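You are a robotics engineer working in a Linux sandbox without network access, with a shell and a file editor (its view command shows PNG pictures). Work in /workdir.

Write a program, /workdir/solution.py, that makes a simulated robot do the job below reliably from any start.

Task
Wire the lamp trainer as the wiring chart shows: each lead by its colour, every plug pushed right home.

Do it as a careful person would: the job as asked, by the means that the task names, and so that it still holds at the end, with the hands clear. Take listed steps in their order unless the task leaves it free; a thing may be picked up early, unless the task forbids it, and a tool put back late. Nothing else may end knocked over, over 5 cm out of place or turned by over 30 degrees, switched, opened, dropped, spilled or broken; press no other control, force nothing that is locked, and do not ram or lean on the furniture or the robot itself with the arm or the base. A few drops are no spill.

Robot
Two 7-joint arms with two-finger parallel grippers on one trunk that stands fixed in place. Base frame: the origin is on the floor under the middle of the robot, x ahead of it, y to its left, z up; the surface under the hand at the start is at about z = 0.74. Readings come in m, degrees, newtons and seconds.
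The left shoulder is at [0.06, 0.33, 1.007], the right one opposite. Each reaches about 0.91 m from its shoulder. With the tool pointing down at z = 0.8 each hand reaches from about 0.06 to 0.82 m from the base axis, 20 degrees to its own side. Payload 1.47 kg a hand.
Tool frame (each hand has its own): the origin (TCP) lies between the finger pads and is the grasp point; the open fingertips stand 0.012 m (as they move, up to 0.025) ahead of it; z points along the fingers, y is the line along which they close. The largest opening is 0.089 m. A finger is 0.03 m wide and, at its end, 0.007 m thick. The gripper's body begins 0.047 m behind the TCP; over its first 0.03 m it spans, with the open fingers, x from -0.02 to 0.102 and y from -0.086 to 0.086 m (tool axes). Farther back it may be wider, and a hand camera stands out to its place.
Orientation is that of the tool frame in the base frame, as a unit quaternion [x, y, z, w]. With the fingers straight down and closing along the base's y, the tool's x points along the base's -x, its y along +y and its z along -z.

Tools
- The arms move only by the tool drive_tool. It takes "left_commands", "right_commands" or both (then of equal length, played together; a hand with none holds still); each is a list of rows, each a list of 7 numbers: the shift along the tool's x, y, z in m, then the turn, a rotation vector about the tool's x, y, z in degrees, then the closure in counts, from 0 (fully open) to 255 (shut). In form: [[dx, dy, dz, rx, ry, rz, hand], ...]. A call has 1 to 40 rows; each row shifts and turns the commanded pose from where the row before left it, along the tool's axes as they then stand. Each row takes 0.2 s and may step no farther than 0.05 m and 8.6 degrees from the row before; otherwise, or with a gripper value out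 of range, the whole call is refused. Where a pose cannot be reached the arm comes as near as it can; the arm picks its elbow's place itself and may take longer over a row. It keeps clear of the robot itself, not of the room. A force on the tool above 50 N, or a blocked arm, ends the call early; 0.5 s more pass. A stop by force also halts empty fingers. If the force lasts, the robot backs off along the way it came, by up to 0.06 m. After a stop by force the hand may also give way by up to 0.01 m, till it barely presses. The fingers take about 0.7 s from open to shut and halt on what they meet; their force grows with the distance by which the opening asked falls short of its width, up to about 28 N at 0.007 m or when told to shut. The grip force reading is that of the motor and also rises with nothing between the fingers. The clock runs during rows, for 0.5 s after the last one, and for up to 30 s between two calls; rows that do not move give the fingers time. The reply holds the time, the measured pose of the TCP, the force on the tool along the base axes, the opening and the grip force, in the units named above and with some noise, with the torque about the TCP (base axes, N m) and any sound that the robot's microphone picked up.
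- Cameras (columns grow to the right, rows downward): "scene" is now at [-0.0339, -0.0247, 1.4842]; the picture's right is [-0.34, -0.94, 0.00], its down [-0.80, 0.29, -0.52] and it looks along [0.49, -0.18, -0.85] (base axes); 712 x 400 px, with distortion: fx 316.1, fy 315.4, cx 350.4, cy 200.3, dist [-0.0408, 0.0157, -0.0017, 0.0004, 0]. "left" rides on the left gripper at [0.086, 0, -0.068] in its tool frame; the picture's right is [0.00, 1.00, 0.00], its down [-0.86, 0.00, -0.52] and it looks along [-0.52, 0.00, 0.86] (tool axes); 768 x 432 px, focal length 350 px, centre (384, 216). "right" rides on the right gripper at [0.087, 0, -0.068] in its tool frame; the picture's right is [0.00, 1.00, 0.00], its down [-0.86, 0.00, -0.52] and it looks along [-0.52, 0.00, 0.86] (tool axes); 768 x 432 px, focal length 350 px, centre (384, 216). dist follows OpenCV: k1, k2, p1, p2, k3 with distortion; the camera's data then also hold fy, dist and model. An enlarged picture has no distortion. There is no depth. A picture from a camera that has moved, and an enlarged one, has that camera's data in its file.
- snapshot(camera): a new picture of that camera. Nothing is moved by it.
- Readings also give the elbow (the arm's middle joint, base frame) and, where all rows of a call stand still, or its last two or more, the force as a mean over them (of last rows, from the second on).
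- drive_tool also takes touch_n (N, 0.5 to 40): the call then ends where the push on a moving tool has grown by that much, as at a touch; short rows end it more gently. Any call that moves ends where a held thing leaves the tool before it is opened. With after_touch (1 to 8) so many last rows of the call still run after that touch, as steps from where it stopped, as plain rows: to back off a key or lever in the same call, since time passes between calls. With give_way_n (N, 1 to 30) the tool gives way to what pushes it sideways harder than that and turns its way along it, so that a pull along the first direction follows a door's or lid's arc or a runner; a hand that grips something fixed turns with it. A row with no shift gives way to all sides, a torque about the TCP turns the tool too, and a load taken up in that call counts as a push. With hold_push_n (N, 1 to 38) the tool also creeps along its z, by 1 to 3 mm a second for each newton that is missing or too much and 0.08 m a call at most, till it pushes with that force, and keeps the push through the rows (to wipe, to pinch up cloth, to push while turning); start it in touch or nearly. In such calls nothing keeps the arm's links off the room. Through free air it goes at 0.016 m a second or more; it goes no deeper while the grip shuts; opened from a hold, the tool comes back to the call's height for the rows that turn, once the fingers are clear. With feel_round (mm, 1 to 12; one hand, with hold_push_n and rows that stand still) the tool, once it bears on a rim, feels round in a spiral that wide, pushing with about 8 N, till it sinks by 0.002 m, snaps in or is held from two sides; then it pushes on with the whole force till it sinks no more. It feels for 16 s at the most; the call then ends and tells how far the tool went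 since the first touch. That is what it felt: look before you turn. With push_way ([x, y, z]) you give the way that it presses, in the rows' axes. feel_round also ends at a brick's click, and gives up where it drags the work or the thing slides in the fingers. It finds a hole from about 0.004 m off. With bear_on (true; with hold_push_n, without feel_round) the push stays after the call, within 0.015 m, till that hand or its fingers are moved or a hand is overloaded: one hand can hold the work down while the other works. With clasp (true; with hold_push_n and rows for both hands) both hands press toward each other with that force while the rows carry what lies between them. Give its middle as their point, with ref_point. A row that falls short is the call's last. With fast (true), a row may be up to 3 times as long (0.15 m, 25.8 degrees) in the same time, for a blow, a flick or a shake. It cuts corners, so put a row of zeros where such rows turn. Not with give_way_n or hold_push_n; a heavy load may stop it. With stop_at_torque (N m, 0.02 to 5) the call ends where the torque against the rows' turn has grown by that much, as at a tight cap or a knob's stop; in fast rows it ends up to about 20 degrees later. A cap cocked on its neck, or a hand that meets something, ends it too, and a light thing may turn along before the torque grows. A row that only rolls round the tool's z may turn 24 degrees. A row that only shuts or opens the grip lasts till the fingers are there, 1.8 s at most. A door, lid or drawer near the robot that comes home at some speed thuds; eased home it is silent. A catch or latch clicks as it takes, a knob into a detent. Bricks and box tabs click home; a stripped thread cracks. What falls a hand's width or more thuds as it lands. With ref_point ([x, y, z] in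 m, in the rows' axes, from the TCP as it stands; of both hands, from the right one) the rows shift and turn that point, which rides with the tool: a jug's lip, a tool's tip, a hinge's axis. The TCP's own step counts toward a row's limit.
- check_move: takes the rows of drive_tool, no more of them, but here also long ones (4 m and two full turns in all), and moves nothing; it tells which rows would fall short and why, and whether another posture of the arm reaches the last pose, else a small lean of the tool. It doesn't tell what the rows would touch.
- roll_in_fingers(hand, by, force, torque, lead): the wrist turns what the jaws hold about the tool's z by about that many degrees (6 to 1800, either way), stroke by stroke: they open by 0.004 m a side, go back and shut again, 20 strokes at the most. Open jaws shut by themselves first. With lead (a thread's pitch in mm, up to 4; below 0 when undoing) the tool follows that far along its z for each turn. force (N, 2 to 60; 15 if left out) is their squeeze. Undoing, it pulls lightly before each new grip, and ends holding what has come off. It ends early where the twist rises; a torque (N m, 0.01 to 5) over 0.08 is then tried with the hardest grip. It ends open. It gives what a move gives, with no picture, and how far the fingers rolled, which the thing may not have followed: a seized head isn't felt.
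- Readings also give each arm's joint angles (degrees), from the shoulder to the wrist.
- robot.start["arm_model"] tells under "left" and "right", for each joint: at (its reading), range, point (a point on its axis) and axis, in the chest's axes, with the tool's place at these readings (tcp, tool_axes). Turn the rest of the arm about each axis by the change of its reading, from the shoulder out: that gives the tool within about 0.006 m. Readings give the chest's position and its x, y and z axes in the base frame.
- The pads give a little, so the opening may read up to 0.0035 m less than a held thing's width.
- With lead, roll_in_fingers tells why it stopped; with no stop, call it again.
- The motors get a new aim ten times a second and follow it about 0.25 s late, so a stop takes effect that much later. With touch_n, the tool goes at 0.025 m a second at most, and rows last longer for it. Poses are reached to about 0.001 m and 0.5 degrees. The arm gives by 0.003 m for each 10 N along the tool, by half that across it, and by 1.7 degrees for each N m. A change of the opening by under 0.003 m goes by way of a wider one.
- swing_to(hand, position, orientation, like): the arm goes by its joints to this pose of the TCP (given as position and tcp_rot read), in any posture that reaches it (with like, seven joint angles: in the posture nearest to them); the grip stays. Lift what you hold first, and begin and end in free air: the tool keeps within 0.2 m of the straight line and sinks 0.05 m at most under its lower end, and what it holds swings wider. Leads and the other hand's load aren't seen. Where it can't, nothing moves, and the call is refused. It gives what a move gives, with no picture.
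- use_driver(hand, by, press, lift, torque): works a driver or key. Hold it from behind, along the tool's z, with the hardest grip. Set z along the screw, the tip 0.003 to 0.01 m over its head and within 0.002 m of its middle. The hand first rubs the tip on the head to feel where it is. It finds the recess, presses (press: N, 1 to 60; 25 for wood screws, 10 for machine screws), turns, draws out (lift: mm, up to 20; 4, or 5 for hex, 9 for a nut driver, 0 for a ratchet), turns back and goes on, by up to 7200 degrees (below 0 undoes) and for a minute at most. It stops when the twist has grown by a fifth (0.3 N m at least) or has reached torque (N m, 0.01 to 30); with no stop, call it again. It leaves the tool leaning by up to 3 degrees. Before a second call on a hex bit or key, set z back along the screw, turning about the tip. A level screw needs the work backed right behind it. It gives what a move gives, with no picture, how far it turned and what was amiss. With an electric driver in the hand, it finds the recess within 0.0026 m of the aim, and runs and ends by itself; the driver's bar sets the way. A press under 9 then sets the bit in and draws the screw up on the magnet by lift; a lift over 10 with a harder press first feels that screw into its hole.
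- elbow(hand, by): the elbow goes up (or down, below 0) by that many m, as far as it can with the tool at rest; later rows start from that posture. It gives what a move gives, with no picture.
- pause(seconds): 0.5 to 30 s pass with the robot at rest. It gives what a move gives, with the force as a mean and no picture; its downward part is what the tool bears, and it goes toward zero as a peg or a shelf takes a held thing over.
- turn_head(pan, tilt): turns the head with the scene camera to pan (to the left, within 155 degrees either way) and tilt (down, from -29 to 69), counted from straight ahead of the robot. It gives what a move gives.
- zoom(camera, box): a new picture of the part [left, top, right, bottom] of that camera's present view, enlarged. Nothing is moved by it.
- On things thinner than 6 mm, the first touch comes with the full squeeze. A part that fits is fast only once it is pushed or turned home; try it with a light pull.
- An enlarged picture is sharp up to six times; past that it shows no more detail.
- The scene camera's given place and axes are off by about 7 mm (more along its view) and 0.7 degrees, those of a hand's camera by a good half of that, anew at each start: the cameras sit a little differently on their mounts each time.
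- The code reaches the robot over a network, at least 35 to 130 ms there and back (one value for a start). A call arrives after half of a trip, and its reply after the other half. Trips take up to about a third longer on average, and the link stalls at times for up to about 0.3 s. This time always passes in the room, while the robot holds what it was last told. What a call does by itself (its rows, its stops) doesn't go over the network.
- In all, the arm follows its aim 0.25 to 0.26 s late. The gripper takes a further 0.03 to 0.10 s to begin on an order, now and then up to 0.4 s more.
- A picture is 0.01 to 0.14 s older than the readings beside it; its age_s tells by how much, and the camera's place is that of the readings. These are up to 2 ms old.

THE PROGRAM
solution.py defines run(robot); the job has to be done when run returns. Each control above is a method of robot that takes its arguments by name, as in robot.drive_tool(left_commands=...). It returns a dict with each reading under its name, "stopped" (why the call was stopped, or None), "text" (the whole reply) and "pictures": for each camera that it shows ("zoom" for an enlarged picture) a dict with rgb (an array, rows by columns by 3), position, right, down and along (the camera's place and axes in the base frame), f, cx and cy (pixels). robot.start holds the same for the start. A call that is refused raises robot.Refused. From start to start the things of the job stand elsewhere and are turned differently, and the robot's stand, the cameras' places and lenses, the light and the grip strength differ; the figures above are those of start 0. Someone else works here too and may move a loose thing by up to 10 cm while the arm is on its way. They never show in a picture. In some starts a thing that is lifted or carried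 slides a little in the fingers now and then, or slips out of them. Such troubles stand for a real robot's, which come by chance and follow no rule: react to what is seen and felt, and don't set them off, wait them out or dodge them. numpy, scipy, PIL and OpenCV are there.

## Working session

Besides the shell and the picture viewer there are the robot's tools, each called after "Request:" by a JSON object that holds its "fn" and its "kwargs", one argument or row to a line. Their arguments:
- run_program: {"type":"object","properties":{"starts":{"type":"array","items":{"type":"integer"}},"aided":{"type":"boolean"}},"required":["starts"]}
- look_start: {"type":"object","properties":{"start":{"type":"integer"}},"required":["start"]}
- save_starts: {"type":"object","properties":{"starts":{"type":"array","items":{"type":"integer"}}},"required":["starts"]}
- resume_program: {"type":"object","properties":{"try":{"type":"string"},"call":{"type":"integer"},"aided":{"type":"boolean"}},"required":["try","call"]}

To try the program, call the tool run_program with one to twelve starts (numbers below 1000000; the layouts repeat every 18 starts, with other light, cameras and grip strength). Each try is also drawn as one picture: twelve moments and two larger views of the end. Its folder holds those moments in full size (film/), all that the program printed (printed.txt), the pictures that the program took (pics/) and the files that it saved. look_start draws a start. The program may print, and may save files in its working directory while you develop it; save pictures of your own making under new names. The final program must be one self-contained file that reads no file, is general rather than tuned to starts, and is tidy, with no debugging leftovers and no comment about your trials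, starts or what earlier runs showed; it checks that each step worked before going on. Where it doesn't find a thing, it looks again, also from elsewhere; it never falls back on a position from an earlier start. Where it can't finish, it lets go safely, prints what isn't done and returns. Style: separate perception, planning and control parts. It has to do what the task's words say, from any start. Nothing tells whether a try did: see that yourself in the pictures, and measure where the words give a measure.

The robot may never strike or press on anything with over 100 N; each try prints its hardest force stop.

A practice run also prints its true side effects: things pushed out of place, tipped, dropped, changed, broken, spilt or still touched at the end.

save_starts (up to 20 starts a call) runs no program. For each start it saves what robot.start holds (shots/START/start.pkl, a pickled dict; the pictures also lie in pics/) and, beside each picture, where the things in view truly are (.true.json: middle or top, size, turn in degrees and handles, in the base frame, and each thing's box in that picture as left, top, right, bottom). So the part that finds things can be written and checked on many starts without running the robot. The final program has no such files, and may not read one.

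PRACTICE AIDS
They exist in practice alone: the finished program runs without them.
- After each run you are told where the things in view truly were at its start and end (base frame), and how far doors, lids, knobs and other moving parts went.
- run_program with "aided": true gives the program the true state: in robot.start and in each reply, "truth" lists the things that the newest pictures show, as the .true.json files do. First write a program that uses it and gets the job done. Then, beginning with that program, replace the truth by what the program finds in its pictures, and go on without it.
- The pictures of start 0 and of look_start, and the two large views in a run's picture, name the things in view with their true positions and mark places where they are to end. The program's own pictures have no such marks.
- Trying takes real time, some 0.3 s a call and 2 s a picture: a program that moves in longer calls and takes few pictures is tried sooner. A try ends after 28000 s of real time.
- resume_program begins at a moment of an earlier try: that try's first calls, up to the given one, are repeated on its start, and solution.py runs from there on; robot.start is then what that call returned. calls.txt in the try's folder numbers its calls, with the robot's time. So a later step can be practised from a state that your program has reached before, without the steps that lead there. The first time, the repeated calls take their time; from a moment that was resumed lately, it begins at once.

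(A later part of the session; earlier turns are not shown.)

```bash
        if arm.pose.position[2] - grasp.pose.position[2] > 0.005:
            raise Setback(f"something lies under the fingers at the {seen.colour} plug")
        self.close_looks, self.put_back = [], arm.aim
        arm.shut()
        if not arm.holds_plug:
            raise Setback(f"the grip on the {seen.colour} plug is {arm.reading('width')} m wide")
        return replace(grasp, pose=arm.pose)

    def take_in_socket(self, arm, number):
        """Grips a plug that sits in its socket."""
        out = max(self.gaps.get(number, 0.0), 0.0) + 0.001
        arm.set_opening(FIRM_OPENING + 0.003)
        arm.move(socket_pose(self.panel, FIRM_HOLD, number, 0.07, 0.1), stride=0.049)
        pose = socket_pose(self.panel, FIRM_HOLD, number, out)
        arm.place(pose.shifted(pose.rotation @ [0.0, 0.0, -0.03]))
        if arm.lower(pose) > 0.004:
            raise Setback(f"something is in the way at socket {number}")
        self.close_looks, self.put_back = [], None
        arm.shut()
        if not arm.holds_plug:
            raise Setback(f"no plug was gripped at socket {number}")

    def put_down(self, arm, pose):
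        arm.move(pose.shifted(UP * 0.012), stride=0.02)
        arm.lower(pose)
        arm.release()
        self.put_back = None

    def let_go(self, arm):
        """After a setback: puts a held plug back on the table and frees the fingers."""
        if self.put_back is not None and arm.holds_plug:
            off_panel = arm.aim.shifted(self.panel.axes[1] * max(0.0, 0.06 - self.panel.local(arm.aim.position)[1]))
            over = turning_pose(self.panel, self.put_back)
            if arm.follow([off_panel, turning_pose(self.panel, off_panel), over, self.put_back.at_height(over.position[2]),
                           self.put_back.shifted(UP * 0.012)], stride=0.03):
                arm.lower(self.put_back)
        if arm.grip == SHUT:
            arm.release()
        self.put_back = None
        arm.retreat()

    # ----- the steps

    def move_plug(self, arm, step):
        grasp = self.pick(arm, step.grasp)
        arm.move(arm.aim.shifted(UP * 0.012), stride=0.012)
        self.put_down(arm, grasp.on(step.place).pose)
        arm.retreat()

    def insert(self, arm, hold, step):
        """From the stand-off into the socket, and lets go there."""
        slide = self.slide(arm, hold, step.colour)
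        note('slide', round(slide * 1000, 1), arm.reading('width'))
        if abs(slide) > 0.0035 or not arm.holds_plug:
            raise Setback(f"the {step.colour} plug has slid in the fingers")
        arm.place(socket_pose(self.panel, hold, step.socket, PLUG_TIP - PLUG_FACE + 0.007))
        arm.push(hold.axis, 15.0, feel_round=5.0)
        snapped = arm.heard("snap")
        gap = self.panel.local(arm.pose.to_base(hold.face))[1]
        note('push', step.socket, snapped, (1000 * (self.panel.local(arm.pose.to_base(hold.face)) - (socket_lateral(step.socket), 0, 0))).round(1), (arm.reply['stopped'] or '')[:90])
        if not snapped and gap > 0.008:
            raise Setback(f"the {step.colour} plug did not go into socket {step.socket}")
        self.plugged[step.socket] = step.colour
        if not snapped:
            self.doubtful.add(step.socket)
        self.put_back = None
        arm.release()
        arm.retreat()

    def plug_in(self, arm, step):
        hold = self.pick(arm, step.grasp).hold
        arm.move(*carry_path(self.panel, hold, arm.aim, step.socket), stride=0.03, rest=3)
        self.insert(arm, hold, step)

    def lay_anew(self, arm, step):
        if step.grasp is None:
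            hold = FIRM_HOLD
            self.take_in_socket(arm, step.source)
            del self.plugged[step.source]
            self.put_back = firm_grasp(arm.side, Plug(step.colour, self.panel.on_table(socket_lateral(step.source), 0.12),
                                                      self.panel.heading + 45 * SIDES[arm.side])).pose
            arm.move(arm.aim.shifted(self.panel.axes[1] * 0.035), stride=0.007)
        else:
            hold = self.pick(arm, step.grasp).hold
        drawing, laying = draw_out_paths(self.panel, hold, arm.side, arm.aim, step.socket, step.place)
        arm.move(*drawing[:-1], stride=0.02)
        arm.move(drawing[-1], touch_n=4)
        arm.move(laying[0], stride=0.02, rest=10)
        peek(self, 'hang')
        arm.move(*laying[1:], stride=0.025, rest=3)
        self.insert(arm, hold, step)

    def press_home(self, arm, step):
        self.take_in_socket(arm, step.socket)
        arm.push(FIRM_HOLD.axis, 20.0)
        note('press', step.socket, arm.heard('snap'), (1000 * (self.panel.local(arm.pose.to_base(FIRM_HOLD.face)) - (socket_lateral(step.socket), 0, 0))).round(1))
        self.doubtful.discard(step.socket)
        arm.release()
        arm.retreat()

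    # ----- the whole

    def not_home(self):
        return [number for number in sorted(self.plugged) if number in self.doubtful or self.gaps.get(number, 0.0) > 0.0015]

    def next_step(self):
        """The best step that has not been tried too often; when all have, they get another chance."""
        presses = [Step("press home", self.plugged[number], number, "left" if socket_lateral(number) > 0 else "right")
                   for number in self.not_home()]
        planner = self.survey()
        for patience in (3, 6):
            for step in itertools.chain(presses, planner.steps()):
                if self.tries[step.key] < (patience // 3 if step.kind == "look for" else patience):
                    return step
        return None

    def work(self):
        for arm in self.arms.values():
            arm.set_opening(FIRM_OPENING)
            arm.park()
        self.find_trainer()
        self.find_wiring()
        for arm in self.arms.values():
            self.calibrate(arm)
        actions = {"plug in": self.plug_in, "fish out": self.plug_in, "move": self.move_plug, "lay anew": self.lay_anew,
                   "press home": self.press_home, "look for": lambda arm, step: self.look_for(step.colour)}
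        for _ in range(self.MOST_STEPS):
            step = self.next_step()
            if step is None:
                break
            self.tries[step.key] += 1
            note('--', step, self)
            arm = self.arms[step.side]
            try:
                actions[step.kind](arm, step)
            except Setback as trouble:
                print(f"Setback: {trouble}.")
                self.let_go(arm)
            arm.park()
            self.check_sockets()

    def report(self):
        undone = [f"the {colour} lead is not in socket {number}" for colour, numbers in (self.wiring or {}).items()
                  for number in numbers if number not in self.plugged]
        undone += [f"the plug in socket {number} may not be right home" for number in self.not_home()]
        if self.wiring is None:
            undone = ["no lead is plugged in"]
        print(f"Not done: {'; '.join(undone)}." if undone else "Wired as the chart shows.")


def run(robot):
    job = Job(robot)
    try:
        job.work()
    except (Setback, robot.Refused) as trouble:
        print(f"Giving up: {trouble}.")
        for arm in job.arms.values():
            if arm.grip == SHUT:
                job.let_go(arm)
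            arm.park()
    job.report()
E
cat > dev/rec.py <<'E'


import pickle, traceback, sys, os, time
np.set_printoptions(suppress=True, linewidth=200, precision=4)
_run = run
class Rec:
    def __init__(s, robot):
        s.r = robot; s.start = robot.start; s.Refused = robot.Refused; s.log = []; s.job = None; s.clock = 0
    def __getattr__(s, name):
        def call(**kw):
            r = getattr(s.r, name)(**kw)
            f = sys._getframe(1); who = []
            while f and len(who) < 7:
                who.append(f.f_code.co_name)
                if isinstance(f.f_locals.get('self'), Job): s.job = f.f_locals['self']
                f = f.f_back
            e = {k: v for k, v in r.items() if k != 'pictures'}
            s.clock = r.get('clock', s.clock)
            e.update(name=name, kw=kw, who=who, n=len(s.log) + 1,
                     pictures={c: {k: v for k, v in p.items() if k != 'rgb'} for c, p in r.get('pictures', {}).items()})
            j = s.job
            if j is not None and j.calibration is not None:
                e['cal'] = (j.panel.centre, j.panel.heading, dict(j.calibration.mounts)); e['plugged'] = dict(j.plugged)
            s.log.append(e)
            odd = [l for l in r['text'].split('\n') if 'heard' in l and 'snap' not in l]
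            if odd: note('sound', who[2:5], odd)
            if name == 'check_move' and 'fall short' in r['text']: note('short', r['text'][:150])
            return r
        return call
def peek(job, what):
    job.eyes.scene_zoom(job.panel.on_table([[-0.46], [0.38]], [-0.08, 0.34]))
def run(robot):
    rec = Rec(robot); out = open('notes.txt', 'w'); import builtins
    def nt(*a):
        if a[0] == '--':
            st, P = a[1], a[2].panel
            w = lambda p: p and ((P.local(p.centre)[:2] * 1000).round().astype(int).tolist(), round(wrap(p.heading - P.heading)), round(p.score, 2))
            a = ('--', st.kind, st.colour, st.socket, st.side, st.grasp and w(st.grasp.plug), st.source, w(st.place),
                 st.grasp and np.round([st.grasp.pose.heading - P.heading, st.grasp.pose.tilt, st.grasp.pose.roll]).tolist(), 't', rec.clock)
        builtins.print('[%d]' % len(rec.log), *a, file=out, flush=True)
    def pr(*a, **k):
        nt(*a); builtins.print('[%d]' % len(rec.log), ' '.join(map(str, a))[:130])
    globals()['print'] = pr; globals()['note'] = nt
    try: _run(rec)
    except Exception: traceback.print_exc(file=out); builtins.print(traceback.format_exc()[-600:])
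    finally:
        pickle.dump(rec.log, open('log.pkl', 'wb')); out.close()
E
cat > dev/build.py <<'E'
import sys,glob,re
src=''.join(open(f).read() for f in sorted(glob.glob('/workdir/src/[a-y]_*.py')))
open('/workdir/dev/sol.py','w').write(src+'\ndef note(*a): pass\n')
if len(sys.argv)>1:
    if sys.argv[1]=='final': src=''.join(l for l in src.splitlines(True) if not re.match(r'\s*(note|peek)\(',l))
    extra=''.join(open('/workdir/dev/'+f).read() for f in sys.argv[1:] if f!='final')
    open('/workdir/solution.py','w').write(src.rstrip('\n')+'\n'+extra)
E
./py dev/build.py && cat > dev/t4.py <<'E'
from an import *
import sys,time
W={'red': (1, 3), 'yellow': (2, 7), 'green': (6, 9), 'blue': (5, 8), 'black': (4, 10)}
def plan(d,e,n=1):
    P=panel(e); t0=time.time(); table=TableMap(view(d,e),P,(-0.5, 0.42), (-0.12, 0.42)); pl=e['plugged']
    loose={c:table.plugs(c)[:len(set(W[c])-set(pl))] for c in W}; t1=time.time()
    pn=Planner(W,pl,table,loose,lambda s,p:True)
    w = lambda p: p and ((P.local(p.centre)[:2] * 1000).round().astype(int).tolist(), round(wrap(p.heading - P.heading)))
    for st in itertools.islice(pn.steps(),n):
        print(d[-2:],e['n'],st.kind, st.colour, st.socket, st.side, st.grasp and w(st.grasp.plug), st.source, w(st.place),st.grasp and np.round([st.grasp.pose.heading - P.heading, st.grasp.pose.tilt, st.grasp.pose.roll]).tolist(),round(t1-t0,1),round(time.time()-t1,1))
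    return pn
if __name__=='__main__':
  for d in sys.argv[1:]:
    d='runs/'+d
    for e in surveys(d): plan(d,e)
E
./py dev/t4.py 009_start2 009_start3 009_start12
```

```text
t2 30 plug in green 6 left ([180, 155], 84) None None [84.0, 12.0, 0.0] 2.2 0.0
t2 61 move blue 5 left ([152, 66], 98) None ([182, 69], 48) [98.0, 0.0, -8.0] 2.3 0.6
t2 72 plug in blue 5 left ([155, 96], 99) None None [99.0, 12.0, 0.0] 2.4 0.0
t2 96 plug in black 4 left ([240, 242], 89) None None [89.0, 12.0, 0.0] 1.8 0.0
t2 119 plug in yellow 2 left ([270, 197], 87) None None [87.0, 12.0, 0.0] 2.5 0.0
t2 138 move yellow 7 right ([-177, 219], -88) None ([-161, 174], -88) [-88.0, 20.0, 0.0] 2.1 0.4
t2 160 plug in blue 8 right ([-310, 138], -105) None None [-105.0, 12.0, 0.0] 2.6 0.0
t2 182 plug in green 9 right ([-319, 174], -76) None None [-76.0, 12.0, 0.0] 3.1 0.0
t2 202 plug in black 10 right ([-240, 263], -90) None None [-90.0, 12.0, 0.0] 2.9 0.0
t2 222 move red 1 right ([-305, 41], -78) None ([-315, 85], -78) [-78.0, 0.0, 0.0] 3.0 0.7
t2 233 lay anew red 3 right ([-306, 85], -85) None ([-184, 218], -120) [-85.0, 12.0, 0.0] 3.2 0.0
t2 257 plug in red 1 right ([-163, 287], -100) None None [-100.0, 12.0, 0.0] 2.7 0.0
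t3 30 plug in green 6 left ([187, 243], 100) None None [100.0, 12.0, 0.0] 2.9 0.0
t3 59 plug in blue 5 left ([253, 145], 94) None None [94.0, 12.0, 0.0] 2.9 0.0
t3 82 plug in black 4 left ([221, 290], 99) None None [99.0, 12.0, 0.0] 2.9 0.0
t3 106 plug in yellow 2 left ([165, 161], 99) None None [99.0, 12.0, 0.0] 2.8 0.0
t3 128 move yellow 7 right ([-219, 122], -86) None ([-192, 169], -86) [-86.0, 20.0, 0.0] 2.4 0.5
t3 139 plug in yellow 7 right ([-216, 123], -86) None None [-86.0, 12.0, 0.0] 2.0 0.0
t3 161 move blue 8 right ([-220, 86], -143) None ([-226, 119], -118) [37.0, 20.0, 0.0] 2.1 0.7
t3 172 move blue 8 right ([-223, 117], -147) None ([-206, 146], -122) [33.0, 0.0, 0.0] 2.4 0.7
t3 183 plug in blue 8 right ([-225, 146], -149) None None [-149.0, 12.0, 0.0] 2.6 0.0
t3 204 move blue 8 right ([-255, 38], -38) None ([-315, 84], -38) [-18.0, 20.0, -8.0] 2.5 0.8
t3 215 plug in blue 8 right ([-253, 87], -35) None None [-35.0, 12.0, 0.0] 2.6 0.0
t3 235 plug in green 9 right ([-296, 157], -54) None None [-54.0, 12.0, 0.0] 2.3 0.0
t3 256 plug in black 10 right ([-249, 233], -84) None None [-84.0, 12.0, 0.0] 2.5 0.0
t3 278 move red 1 right ([-304, 36], -77) None ([-314, 80], -77) [-77.0, 0.0, 0.0] 2.3 0.6
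t3 289 lay anew red 1 right ([-304, 83], -80) None ([-13, 214], -126) [-80.0, 12.0, 0.0] 2.1 0.0
t3 312 look for red 1 left None None None None 1.7 0.0
t3 313 look for red 1 left None None None None 1.7 0.0
12 31 plug in green 6 left ([151, 149], 95) None None [95.0, 12.0, 0.0] 2.6 0.0
12 57 plug in blue 5 left ([248, 90], 91) None None [91.0, 12.0, 0.0] 2.6 0.0
12 81 plug in blue 5 left ([27, 39], -22) None None [-22.0, 12.0, 0.0] 2.4 0.0
12 106 plug in black 4 left ([104, 201], 70) None None [70.0, 12.0, 0.0] 2.2 0.0
12 128 plug in yellow 2 left ([196, 240], 95) None None [95.0, 12.0, 0.0] 2.3 0.0
12 152 move yellow 7 right ([-196, 203], -97) None ([-188, 142], -97) [-97.0, 33.0, 8.0] 2.5 0.5
12 176 move blue 8 right ([-251, 62], -79) None ([-242, 95], -79) [-79.0, 33.0, 0.0] 1.9 0.5
12 187 plug in blue 8 right ([-254, 91], -65) None None [-65.0, 12.0, 0.0] 1.9 0.0
12 211 plug in green 9 right ([-336, 96], -52) None None [-52.0, 12.0, 0.0] 1.7 0.0
12 235 plug in black 10 right ([-266, 231], -98) None None [-98.0, 12.0, 0.0] 2.2 0.0
12 259 move red 1 right ([-316, 45], -77) None ([-326, 89], -77) [-77.0, 0.0, 0.0] 2.4 0.6
12 270 lay anew red 1 right ([-317, 86], -80) None ([-4, 227], -129) [-80.0, 12.0, 0.0] 2.2 0.0
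12 296 look for red 1 left None None None None 2.3 0.0
12 297 look for red 1 left None None None None 2.2 0.0
```

```bash
cd /workdir && ./py dev/build.py rec.py
```

```text
(no output)
```

Request:
{"fn": "run_program", "kwargs": {
  "starts": [0,1,4,5,6,7,8,9,10,11,13,14],
  "aided": true
}}

```text
start 0: the program ran to its end; ended at 448 s after 259 calls; force stops 0; side effects: none; picture: runs/010_start0/film.png
truly, at the start (base frame, m): red patch lead middle [0.441, -0.176, 0.742]; red test plug middle [0.46, 0.055, 0.746], turned -32.0 degrees; red test plug middle [0.422, -0.407, 0.746], turned 153.0 degrees; yellow patch lead middle [0.32, -0.087, 0.742]; yellow test plug middle [0.317, 0.143, 0.746], turned -9.0 degrees; yellow test plug middle [0.318, -0.314, 0.746], turned -176.0 degrees; black patch lead middle [0.311, -0.179, 0.743]; black test plug middle [0.293, 0.051, 0.746], turned -20.0 degrees; black test plug middle [0.341, -0.409, 0.746], turned 4.0 degrees; blue patch lead middle [0.434, -0.058, 0.742]; blue test plug middle [0.464, 0.173, 0.746], turned -50.0 degrees; blue test plug middle [0.405, -0.288, 0.746], turned 16.0 degrees; green patch lead middle [0.376, -0.077, 0.742]; green test plug middle [0.378, 0.155, 0.746], turned -95.0 degrees; green test plug middle [0.373, -0.309, 0.746], turned 145.0 degrees; lamp trainer middle [0.561, -0.055, 0.807], turned -93.0 degrees
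truly, at the end (base frame, m): red patch lead middle [0.408, 0.15, 0.766]; red test plug middle [0.521, 0.177, 0.785], turned 77.0 degrees; red test plug middle [0.516, 0.075, 0.785], turned 83.0 degrees; yellow patch lead middle [0.407, 0.005, 0.764]; yellow test plug middle [0.519, 0.126, 0.785], turned -105.0 degrees; yellow test plug middle [0.506, -0.129, 0.785], turned 98.0 degrees; black patch lead middle [0.412, -0.125, 0.77]; black test plug middle [0.514, 0.024, 0.785], turned 98.0 degrees; black test plug middle [0.498, -0.282, 0.785], turned 101.0 degrees; blue patch lead middle [0.391, -0.092, 0.76]; blue test plug middle [0.511, -0.027, 0.785], turned -110.0 degrees; blue test plug middle [0.503, -0.18, 0.785], turned -93.0 degrees; green patch lead middle [0.387, -0.159, 0.76]; green test plug middle [0.508, -0.078, 0.785], turned -106.0 degrees; green test plug middle [0.501, -0.231, 0.785], turned -93.0 degrees; plug-in lamp middle [0.56, -0.641, 0.773], turned 90.0 degrees
[259] Wired as the chart shows.

start 1: the program ran to its end; ended at 724 s after 416 calls; force stops 1, the hardest at 50 N; side effects: none; picture: runs/010_start1/film.png
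truly, at the start (base frame, m): red patch lead middle [0.435, 0.0, 0.742]; red test plug middle [0.439, 0.229, 0.746], turned 179.0 degrees; red test plug middle [0.439, -0.231, 0.746], turned 172.0 degrees; yellow patch lead middle [0.354, -0.066, 0.742]; yellow test plug middle [0.363, 0.166, 0.746], turned -31.0 degrees; yellow test plug middle [0.346, -0.297, 0.746], turned 88.0 degrees; black patch lead middle [0.416, -0.077, 0.743]; black test plug middle [0.46, 0.15, 0.746], turned -5.0 degrees; black test plug middle [0.381, -0.306, 0.746], turned 5.0 degrees; blue patch lead middle [0.471, 0.011, 0.742]; blue test plug middle [0.472, 0.243, 0.746], turned -50.0 degrees; blue test plug middle [0.47, -0.221, 0.746], turned 20.0 degrees; green patch lead middle [0.393, 0.025, 0.743]; green test plug middle [0.379, 0.256, 0.746], turned -96.0 degrees; green test plug middle [0.407, -0.207, 0.746], turned -87.0 degrees; lamp trainer middle [0.592, -0.012, 0.807], turned -82.0 degrees
truly, at the end (base frame, m): red patch lead middle [0.397, 0.152, 0.762]; red test plug middle [0.511, 0.209, 0.785], turned -73.0 degrees; red test plug middle [0.524, 0.107, 0.785], turned 86.0 degrees; yellow patch lead middle [0.429, 0.017, 0.76]; yellow test plug middle [0.517, 0.158, 0.785], turned -170.0 degrees; yellow test plug middle [0.551, -0.095, 0.785], turned 112.0 degrees; black patch lead middle [0.462, -0.104, 0.759]; black test plug middle [0.531, 0.057, 0.785], turned -92.0 degrees; black test plug middle [0.572, -0.246, 0.785], turned -93.0 degrees; blue patch lead middle [0.441, -0.048, 0.768]; blue test plug middle [0.538, 0.006, 0.785], turned -84.0 degrees; blue test plug middle [0.558, -0.145, 0.785], turned -82.0 degrees; green patch lead middle [0.436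, -0.122, 0.761]; green test plug middle [0.545, -0.044, 0.785], turned -83.0 degrees; green test plug middle [0.565, -0.196, 0.785], turned 98.0 degrees; plug-in lamp middle [0.61, -0.541, 0.773], turned 90.0 degrees
[55] Setback: the left hand was held up: stopped in row 2 (left hand): the held thing left the tool; the commanded pose is now the meas
[67] Setback: the left hand was held up: stopped in row 2 (left hand): the held thing left the tool; the commanded pose is now the meas
[220] Setback: the grip on the green plug is 0.0 m wide.
[232] Setback: the grip on the green plug is 0.0001 m wide.
[245] Setback: the grip on the green plug is 0.0 m wide.
[286] Setback: the green plug has slid in the fingers.
[416] Wired as the chart shows.

start 4: the program ran to its end; ended at 542 s after 314 calls; force stops 0; side effects: none; picture: runs/010_start4/film.png
truly, at the start (base frame, m): red patch lead middle [0.358, -0.037, 0.742]; red test plug middle [0.414, 0.187, 0.746], turned -33.0 degrees; red test plug middle [0.295, -0.26, 0.746], turned 170.0 degrees; yellow patch lead middle [0.27, 0.072, 0.742]; yellow test plug middle [0.266, 0.304, 0.746], turned -31.0 degrees; yellow test plug middle [0.275, -0.16, 0.746], turned 86.0 degrees; black patch lead middle [0.213, 0.067, 0.742]; black test plug middle [0.207, 0.299, 0.746], turned -18.0 degrees; black test plug middle [0.22, -0.165, 0.746], turned 34.0 degrees; blue patch lead middle [0.438, 0.085, 0.742]; blue test plug middle [0.447, 0.317, 0.746], turned -45.0 degrees; blue test plug middle [0.429, -0.147, 0.746], turned 21.0 degrees; green patch lead middle [0.332, 0.001, 0.743]; green test plug middle [0.312, 0.232, 0.746], turned -172.0 degrees; green test plug middle [0.352, -0.228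, 0.746], turned -112.0 degrees; lamp trainer middle [0.551, 0.086, 0.807], turned -85.0 degrees
truly, at the end (base frame, m): red patch lead middle [0.364, 0.257, 0.762]; red test plug middle [0.489, 0.209, 0.785], turned -85.0 degrees; red test plug middle [0.481, 0.31, 0.785], turned 128.0 degrees; yellow patch lead middle [0.391, 0.125, 0.761]; yellow test plug middle [0.485, 0.26, 0.785], turned 101.0 degrees; yellow test plug middle [0.505, 0.005, 0.785], turned 125.0 degrees; black patch lead middle [0.412, -0.002, 0.77]; black test plug middle [0.493, 0.158, 0.785], turned -128.0 degrees; black test plug middle [0.518, -0.147, 0.785], turned 111.0 degrees; blue patch lead middle [0.422, 0.076, 0.761]; blue test plug middle [0.497, 0.107, 0.785], turned -82.0 degrees; blue test plug middle [0.509, -0.045, 0.785], turned -85.0 degrees; green patch lead middle [0.39, -0.039, 0.759]; green test plug middle [0.501, 0.056, 0.785], turned -166.0 degrees; green test plug middle [0.513, -0.096, 0.785], turned -86.0 degrees; plug-in lamp middle [0.51, -0.491, 0.773], turned 90.0 degrees
[245] Setback: no plug was gripped at socket 1.
[314] Wired as the chart shows.

start 5: the program ran to its end; ended at 568 s after 346 calls; force stops 0; side effects: none; picture: runs/010_start5/film.png
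truly, at the start (base frame, m): red patch lead middle [0.361, 0.019, 0.742]; red test plug middle [0.36, 0.251, 0.746], turned 5.0 degrees; red test plug middle [0.364, -0.213, 0.746], turned -170.0 degrees; yellow patch lead middle [0.26, 0.132, 0.742]; yellow test plug middle [0.261, 0.364, 0.746], turned -32.0 degrees; yellow test plug middle [0.26, -0.1, 0.746], turned 85.0 degrees; black patch lead middle [0.208, 0.069, 0.742]; black test plug middle [0.208, 0.3, 0.746], turned -19.0 degrees; black test plug middle [0.209, -0.164, 0.746], turned 33.0 degrees; blue patch lead middle [0.386, 0.138, 0.742]; blue test plug middle [0.376, 0.369, 0.746], turned -46.0 degrees; blue test plug middle [0.437, -0.086, 0.746], turned 58.0 degrees; green patch lead middle [0.323, 0.113, 0.742]; green test plug middle [0.329, 0.345, 0.746], turned -96.0 degrees; green test plug middle [0.316, -0.118, 0.746], turned 144.0 degrees; lamp trainer middle [0.521, 0.083, 0.807], turned -81.0 degrees
truly, at the end (base frame, m): red patch lead middle [0.328, 0.253, 0.766]; red test plug middle [0.433, 0.302, 0.785], turned 90.0 degrees; red test plug middle [0.449, 0.201, 0.785], turned 92.0 degrees; yellow patch lead middle [0.359, 0.11, 0.759]; yellow test plug middle [0.441, 0.251, 0.785], turned 126.0 degrees; yellow test plug middle [0.482, 0.0, 0.785], turned 110.0 degrees; black patch lead middle [0.389, -0.009, 0.768]; black test plug middle [0.458, 0.151, 0.785], turned -103.0 degrees; black test plug middle [0.506, -0.151, 0.785], turned -80.0 degrees; blue patch lead middle [0.428, 0.038, 0.759]; blue test plug middle [0.466, 0.1, 0.785], turned -69.0 degrees; blue test plug middle [0.49, -0.051, 0.785], turned -81.0 degrees; green patch lead middle [0.37, -0.053, 0.76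]; green test plug middle [0.474, 0.05, 0.785], turned -85.0 degrees; green test plug middle [0.498, -0.101, 0.785], turned 99.0 degrees; plug-in lamp middle [0.51, -0.441, 0.773], turned 90.0 degrees
[346] Wired as the chart shows.

start 6: the program ran to its end; ended at 425 s after 260 calls; force stops 0; side effects: none; picture: runs/010_start6/film.png
truly, at the start (base frame, m): red patch lead middle [0.427, -0.015, 0.742]; red test plug middle [0.409, 0.217, 0.746], turned -22.0 degrees; red test plug middle [0.445, -0.246, 0.746], turned 162.0 degrees; yellow patch lead middle [0.268, 0.027, 0.742]; yellow test plug middle [0.272, 0.259, 0.746], turned -33.0 degrees; yellow test plug middle [0.264, -0.205, 0.746], turned 84.0 degrees; black patch lead middle [0.215, 0.042, 0.742]; black test plug middle [0.218, 0.274, 0.746], turned -20.0 degrees; black test plug middle [0.212, -0.19, 0.746], turned 32.0 degrees; blue patch lead middle [0.369, 0.091, 0.742]; blue test plug middle [0.376, 0.323, 0.746], turned -44.0 degrees; blue test plug middle [0.362, -0.141, 0.746], turned 21.0 degrees; green patch lead middle [0.311, 0.055, 0.742]; green test plug middle [0.315, 0.287, 0.746], turned -95.0 degrees; green test plug middle [0.306, -0.177, 0.746], turned 145.0 degrees; lamp trainer middle [0.527, 0.079, 0.807], turned -86.0 degrees
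truly, at the end (base frame, m): red patch lead middle [0.357, 0.276, 0.764]; red test plug middle [0.463, 0.305, 0.785], turned 105.0 degrees; red test plug middle [0.469, 0.203, 0.785], turned 99.0 degrees; yellow patch lead middle [0.37, 0.122, 0.761]; yellow test plug middle [0.466, 0.254, 0.785], turned 169.0 degrees; yellow test plug middle [0.483, 0.0, 0.785], turned 151.0 degrees; black patch lead middle [0.389, -0.006, 0.771]; black test plug middle [0.473, 0.153, 0.785], turned 106.0 degrees; black test plug middle [0.492, -0.153, 0.785], turned -93.0 degrees; blue patch lead middle [0.365, 0.009, 0.76]; blue test plug middle [0.476, 0.102, 0.785], turned -139.0 degrees; blue test plug middle [0.486, -0.051, 0.785], turned 95.0 degrees; green patch lead middle [0.365, -0.036, 0.76]; green test plug middle [0.479, 0.051, 0.785], turned -124.0 degrees; green test plug middle [0.489, -0.102, 0.785], turned -88.0 degrees; plug-in lamp middle [0.51, -0.491, 0.773], turned 90.0 degrees
[260] Wired as the chart shows.

start 7: the program ran to its end; ended at 417 s after 236 calls; force stops 0; side effects: none; picture: runs/010_start7/film.png
truly, at the start (base frame, m): red patch lead middle [0.39, 0.054, 0.742]; red test plug middle [0.39, 0.286, 0.746], turned -18.0 degrees; red test plug middle [0.39, -0.178, 0.746], turned 178.0 degrees; yellow patch lead middle [0.341, -0.028, 0.742]; yellow test plug middle [0.309, 0.199, 0.746], turned -33.0 degrees; yellow test plug middle [0.39, -0.253, 0.746], turned 86.0 degrees; black patch lead middle [0.279, 0.085, 0.742]; black test plug middle [0.26, 0.316, 0.746], turned -15.0 degrees; black test plug middle [0.298, -0.146, 0.746], turned 35.0 degrees; blue patch lead middle [0.433, -0.024, 0.742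]; blue test plug middle [0.424, 0.208, 0.746], turned -40.0 degrees; blue test plug middle [0.442, -0.256, 0.746], turned 25.0 degrees; green patch lead middle [0.338, 0.101, 0.743]; green test plug middle [0.335, 0.332, 0.746], turned -125.0 degrees; green test plug middle [0.315, -0.129, 0.746], turned -171.0 degrees; lamp trainer middle [0.586, 0.045, 0.807], turned -86.0 degrees
truly, at the end (base frame, m): red patch lead middle [0.41, 0.233, 0.764]; red test plug middle [0.525, 0.168, 0.785], turned -87.0 degrees; red test plug middle [0.518, 0.27, 0.785], turned 90.0 degrees; yellow patch lead middle [0.426, 0.084, 0.759]; yellow test plug middle [0.522, 0.219, 0.785], turned -115.0 degrees; yellow test plug middle [0.539, -0.036, 0.785], turned 117.0 degrees; black patch lead middle [0.446, -0.043, 0.771]; black test plug middle [0.529, 0.117, 0.785], turned -99.0 degrees; black test plug middle [0.551, -0.188, 0.785], turned -86.0 degrees; blue patch lead middle [0.429, -0.033, 0.76]; blue test plug middle [0.533, 0.066, 0.785], turned -87.0 degrees; blue test plug middle [0.544, -0.086, 0.785], turned 95.0 degrees; green patch lead middle [0.423, -0.068, 0.761]; green test plug middle [0.536, 0.015, 0.785], turned -91.0 degrees; green test plug middle [0.548, -0.137, 0.785], turned 94.0 degrees; plug-in lamp middle [0.56, -0.491, 0.773], turned 90.0 degrees
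[236] Wired as the chart shows.

start 8: the program ran to its end; ended at 504 s after 303 calls; force stops 0; side effects: none; picture: runs/010_start8/film.png
truly, at the start (base frame, m): red patch lead middle [0.341, -0.037, 0.742]; red test plug middle [0.334, 0.195, 0.746], turned -25.0 degrees; red test plug middle [0.347, -0.269, 0.746], turned 160.0 degrees; yellow patch lead middle [0.261, -0.042, 0.742]; yellow test plug middle [0.261, 0.19, 0.746], turned -32.0 degrees; yellow test plug middle [0.262, -0.274, 0.746], turned 86.0 degrees; black patch lead middle [0.211, -0.043, 0.742]; black test plug middle [0.206, 0.189, 0.746], turned -18.0 degrees; black test plug middle [0.217, -0.275, 0.746], turned 34.0 degrees; blue patch lead middle [0.379, -0.032, 0.742]; blue test plug middle [0.378, 0.2, 0.746], turned -42.0 degrees; blue test plug middle [0.38, -0.264, 0.746], turned 23.0 degrees; green patch lead middle [0.298, -0.02, 0.742]; green test plug middle [0.289, 0.212, 0.746], turned -92.0 degrees; green test plug middle [0.307, -0.252, 0.746], turned 148.0 degrees; lamp trainer middle [0.471, -0.039, 0.807], turned -89.0 degrees
truly, at the end (base frame, m): red patch lead middle [0.296, 0.146, 0.762]; red test plug middle [0.416, 0.19, 0.785], turned -73.0 degrees; red test plug middle [0.417, 0.088, 0.785], turned 44.0 degrees; yellow patch lead middle [0.314, 0.011, 0.761]; yellow test plug middle [0.416, 0.139, 0.785], turned 99.0 degrees; yellow test plug middle [0.421, -0.116, 0.785], turned -92.0 degrees; black patch lead middle [0.328, -0.115, 0.77]; black test plug middle [0.418, 0.037, 0.785], turned 104.0 degrees; black test plug middle [0.424, -0.269, 0.785], turned 93.0 degrees; blue patch lead middle [0.33, -0.06, 0.762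]; blue test plug middle [0.419, -0.014, 0.785], turned 97.0 degrees; blue test plug middle [0.422, -0.167, 0.785], turned -89.0 degrees; green patch lead middle [0.312, -0.145, 0.762]; green test plug middle [0.42, -0.065, 0.785], turned -83.0 degrees; green test plug middle [0.423, -0.218, 0.785], turned 91.0 degrees; plug-in lamp middle [0.51, -0.591, 0.773], turned 90.0 degrees
[57] Setback: the left hand was held up: stopped in row 1 (left hand): the held thing left the tool; the commanded pose is now the meas
[303] Wired as the chart shows.

start 9: the program ran to its end; ended at 505 s after 281 calls; force stops 0; side effects: none; picture: runs/010_start9/film.png
truly, at the start (base frame, m): red patch lead middle [0.563, -0.105, 0.742]; red test plug middle [0.539, 0.126, 0.746], turned -21.0 degrees; red test plug middle [0.588, -0.335, 0.746], turned 164.0 degrees; yellow patch lead middle [0.368, -0.037, 0.742]; yellow test plug middle [0.373, 0.195, 0.746], turned -33.0 degrees; yellow test plug middle [0.363, -0.269, 0.746], turned 84.0 degrees; black patch lead middle [0.324, -0.068, 0.742]; black test plug middle [0.328, 0.164, 0.746], turned -20.0 degrees; black test plug middle [0.32, -0.3, 0.746], turned 32.0 degrees; blue patch lead middle [0.5, -0.048, 0.742]; blue test plug middle [0.498, 0.184, 0.746], turned -42.0 degrees; blue test plug middle [0.501, -0.28, 0.746], turned 23.0 degrees; green patch lead middle [0.442, -0.059, 0.742]; green test plug middle [0.421, 0.172, 0.746], turned -89.0 degrees; green test plug middle [0.463, -0.29, 0.746], turned 151.0 degrees; lamp trainer middle [0.634, -0.022, 0.807], turned -87.0 degrees
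truly, at the end (base frame, m): red patch lead middle [0.461, 0.166, 0.765]; red test plug middle [0.571, 0.205, 0.785], turned 78.0 degrees; red test plug middle [0.576, 0.103, 0.785], turned 96.0 degrees; yellow patch lead middle [0.475, 0.023, 0.761]; yellow test plug middle [0.574, 0.154, 0.785], turned 112.0 degrees; yellow test plug middle [0.586, -0.101, 0.785], turned 103.0 degrees; black patch lead middle [0.492, -0.106, 0.771]; black test plug middle [0.579, 0.052, 0.785], turned 135.0 degrees; black test plug middle [0.593, -0.254, 0.785], turned -95.0 degrees; blue patch lead middle [0.468, -0.089, 0.76]; blue test plug middle [0.581, 0.001, 0.785], turned -96.0 degrees; blue test plug middle [0.588, -0.152, 0.785], turned -88.0 degrees; green patch lead middle [0.469, -0.14, 0.761]; green test plug middle [0.583, -0.05, 0.785], turned -105.0 degrees; green test plug middle [0.591, -0.203, 0.785], turned -88.0 degrees; plug-in lamp middle [0.61, -0.591, 0.773], turned 90.0 degrees
[220] Setback: the red plug lies otherwise than it seemed.
[281] Wired as the chart shows.

start 10: the program ran to its end; ended at 543 s after 308 calls; force stops 0; side effects: none; picture: runs/010_start10/film.png
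truly, at the start (base frame, m): red patch lead middle [0.344, 0.073, 0.742]; red test plug middle [0.343, 0.305, 0.746], turned -27.0 degrees; red test plug middle [0.344, -0.159, 0.746], turned 158.0 degrees; yellow patch lead middle [0.268, 0.096, 0.742]; yellow test plug middle [0.269, 0.328, 0.746], turned -32.0 degrees; yellow test plug middle [0.267, -0.136, 0.746], turned 85.0 degrees; black patch lead middle [0.235, 0.064, 0.742]; black test plug middle [0.235, 0.296, 0.746], turned -20.0 degrees; black test plug middle [0.234, -0.168, 0.746], turned 33.0 degrees; blue patch lead middle [0.386, 0.075, 0.742]; blue test plug middle [0.383, 0.307, 0.746], turned -42.0 degrees; blue test plug middle [0.39, -0.157, 0.746], turned 24.0 degrees; green patch lead middle [0.294, -0.006, 0.742]; green test plug middle [0.299, 0.226, 0.746], turned -96.0 degrees; green test plug middle [0.288, -0.238, 0.746], turned 145.0 degrees; lamp trainer middle [0.516, 0.078, 0.807], turned -98.0 degrees
truly, at the end (base frame, m): red patch lead middle [0.369, 0.273, 0.762]; red test plug middle [0.496, 0.313, 0.785], turned -13.0 degrees; red test plug middle [0.482, 0.212, 0.785], turned 59.0 degrees; yellow patch lead middle [0.367, 0.15, 0.761]; yellow test plug middle [0.489, 0.262, 0.785], turned -112.0 degrees; yellow test plug middle [0.455, 0.01, 0.785], turned -108.0 degrees; black patch lead middle [0.361, 0.022, 0.771]; black test plug middle [0.475, 0.161, 0.785], turned 123.0 degrees; black test plug middle [0.434, -0.142, 0.785], turned 85.0 degrees; blue patch lead middle [0.345, 0.036, 0.761]; blue test plug middle [0.468, 0.111, 0.785], turned -106.0 degrees; blue test plug middle [0.448, -0.041, 0.785], turned -98.0 degrees; green patch lead middle [0.333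, -0.01, 0.76]; green test plug middle [0.462, 0.06, 0.785], turned -169.0 degrees; green test plug middle [0.441, -0.091, 0.785], turned -98.0 degrees; plug-in lamp middle [0.51, -0.491, 0.773], turned 90.0 degrees
[308] Wired as the chart shows.

start 11: the program ran to its end; ended at 571 s after 333 calls; force stops 0; side effects: none; picture: runs/010_start11/film.png
truly, at the start (base frame, m): red patch lead middle [0.421, -0.033, 0.742]; red test plug middle [0.391, 0.197, 0.746], turned -18.0 degrees; red test plug middle [0.452, -0.263, 0.746], turned 161.0 degrees; yellow patch lead middle [0.322, 0.053, 0.742]; yellow test plug middle [0.32, 0.285, 0.746], turned -31.0 degrees; yellow test plug middle [0.324, -0.179, 0.746], turned 86.0 degrees; black patch lead middle [0.279, -0.036, 0.742]; black test plug middle [0.271, 0.196, 0.746], turned -17.0 degrees; black test plug middle [0.288, -0.267, 0.746], turned 35.0 degrees; blue patch lead middle [0.441, 0.105, 0.743]; blue test plug middle [0.458, 0.336, 0.746], turned -107.0 degrees; blue test plug middle [0.424, -0.127, 0.746], turned -93.0 degrees; green patch lead middle [0.369, 0.079, 0.742]; green test plug middle [0.364, 0.311, 0.746], turned -93.0 degrees; green test plug middle [0.374, -0.153, 0.746], turned 147.0 degrees; lamp trainer middle [0.601, 0.087, 0.807], turned -102.0 degrees
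truly, at the end (base frame, m): red patch lead middle [0.471, 0.296, 0.763]; red test plug middle [0.6, 0.323, 0.785], turned 66.0 degrees; red test plug middle [0.578, 0.223, 0.785], turned 89.0 degrees; yellow patch lead middle [0.459, 0.168, 0.762]; yellow test plug middle [0.589, 0.273, 0.785], turned 117.0 degrees; yellow test plug middle [0.534, 0.024, 0.785], turned 81.0 degrees; black patch lead middle [0.442, 0.049, 0.767]; black test plug middle [0.567, 0.173, 0.785], turned -109.0 degrees; black test plug middle [0.501, -0.126, 0.785], turned -133.0 degrees; blue patch lead middle [0.427, 0.065, 0.758]; blue test plug middle [0.556, 0.123, 0.785], turned 95.0 degrees; blue test plug middle [0.523, -0.026, 0.785], turned -103.0 degrees; green patch lead middle [0.411, 0.015, 0.761]; green test plug middle [0.545, 0.073, 0.785], turned -144.0 degrees; green test plug middle [0.512, -0.076, 0.785], turned -103.0 degrees; plug-in lamp middle [0.56, -0.491, 0.773], turned 90.0 degrees
[112] Setback: the right hand was held up: stopped in row 2 (right hand): the held thing left the tool; the commanded pose is now the me
[333] Wired as the chart shows.

start 13: the program ran to its end; ended at 612 s after 371 calls; force stops 0; side effects: none; picture: runs/010_start13/film.png
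truly, at the start (base frame, m): red patch lead middle [0.34, 0.054, 0.742]; red test plug middle [0.34, 0.286, 0.746], turned -18.0 degrees; red test plug middle [0.34, -0.178, 0.746], turned 166.0 degrees; yellow patch lead middle [0.272, 0.092, 0.742]; yellow test plug middle [0.269, 0.324, 0.746], turned -31.0 degrees; yellow test plug middle [0.275, -0.14, 0.746], turned 86.0 degrees; black patch lead middle [0.216, 0.026, 0.742]; black test plug middle [0.22, 0.258, 0.746], turned -20.0 degrees; black test plug middle [0.213, -0.206, 0.746], turned 32.0 degrees; blue patch lead middle [0.415, 0.108, 0.742]; blue test plug middle [0.409, 0.34, 0.746], turned -41.0 degrees; blue test plug middle [0.421, -0.124, 0.746], turned 25.0 degrees; green patch lead middle [0.296, 0.021, 0.742]; green test plug middle [0.301, 0.253, 0.746], turned -96.0 degrees; green test plug middle [0.29, -0.211, 0.746], turned 145.0 degrees; lamp trainer middle [0.56, 0.071, 0.807], turned -100.0 degrees
truly, at the end (base frame, m): red patch lead middle [0.423, 0.286, 0.761]; red test plug middle [0.531, 0.206, 0.785], turned 67.0 degrees; red test plug middle [0.549, 0.306, 0.785], turned 78.0 degrees; yellow patch lead middle [0.414, 0.149, 0.762]; yellow test plug middle [0.54, 0.256, 0.785], turned 93.0 degrees; yellow test plug middle [0.495, 0.005, 0.785], turned 89.0 degrees; black patch lead middle [0.403, 0.021, 0.771]; black test plug middle [0.522, 0.156, 0.785], turned 117.0 degrees; black test plug middle [0.469, -0.145, 0.785], turned -157.0 degrees; blue patch lead middle [0.384, 0.037, 0.761]; blue test plug middle [0.513, 0.106, 0.785], turned 104.0 degrees; blue test plug middle [0.487, -0.045, 0.785], turned -100.0 degrees; green patch lead middle [0.374, 0.0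, 0.76]; green test plug middle [0.504, 0.055, 0.785], turned -109.0 degrees; green test plug middle [0.478, -0.095, 0.785], turned -101.0 degrees; plug-in lamp middle [0.51, -0.491, 0.773], turned 90.0 degrees
[131] Setback: the right hand was held up: stopped in row 8 (right hand): the held thing left the tool; the commanded pose is now the me
[371] Wired as the chart shows.

start 14: the program ran to its end; ended at 474 s after 276 calls; force stops 0; side effects: none; picture: runs/010_start14/film.png
truly, at the start (base frame, m): red patch lead middle [0.312, -0.023, 0.744]; red test plug middle [0.324, 0.207, 0.746], turned -25.0 degrees; red test plug middle [0.321, -0.255, 0.746], turned 167.0 degrees; yellow patch lead middle [0.31, -0.025, 0.743]; yellow test plug middle [0.277, 0.203, 0.746], turned -175.0 degrees; yellow test plug middle [0.352, -0.252, 0.746], turned -172.0 degrees; black patch lead middle [0.23, 0.04, 0.742]; black test plug middle [0.208, 0.271, 0.746], turned -14.0 degrees; black test plug middle [0.253, -0.191, 0.746], turned 38.0 degrees; blue patch lead middle [0.358, 0.088, 0.746]; blue test plug middle [0.348, 0.32, 0.746], turned 179.0 degrees; blue test plug middle [0.382, -0.142, 0.746], turned -173.0 degrees; green patch lead middle [0.35, 0.088, 0.742]; green test plug middle [0.399, 0.314, 0.746], turned -64.0 degrees; green test plug middle [0.297, -0.138, 0.746], turned 119.0 degrees; lamp trainer middle [0.536, 0.089, 0.807], turned -83.0 degrees
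truly, at the end (base frame, m): red patch lead middle [0.352, 0.274, 0.765]; red test plug middle [0.455, 0.31, 0.785], turned 88.0 degrees; red test plug middle [0.468, 0.209, 0.785], turned -83.0 degrees; yellow patch lead middle [0.385, 0.095, 0.768]; yellow test plug middle [0.462, 0.26, 0.785], turned -110.0 degrees; yellow test plug middle [0.495, 0.007, 0.785], turned 107.0 degrees; black patch lead middle [0.4, -0.005, 0.776]; black test plug middle [0.475, 0.159, 0.785], turned -88.0 degrees; black test plug middle [0.514, -0.145, 0.785], turned 108.0 degrees; blue patch lead middle [0.378, 0.005, 0.763]; blue test plug middle [0.481, 0.108, 0.785], turned 97.0 degrees; blue test plug middle [0.501, -0.044, 0.785], turned -82.0 degrees; green patch lead middle [0.385, -0.01, 0.765]; green test plug middle [0.488, 0.057, 0.785], turned -84.0 degrees; green test plug middle [0.508, -0.094, 0.785], turned 97.0 degrees; plug-in lamp middle [0.51, -0.491, 0.773], turned 90.0 degrees
[276] Wired as the chart shows.
```

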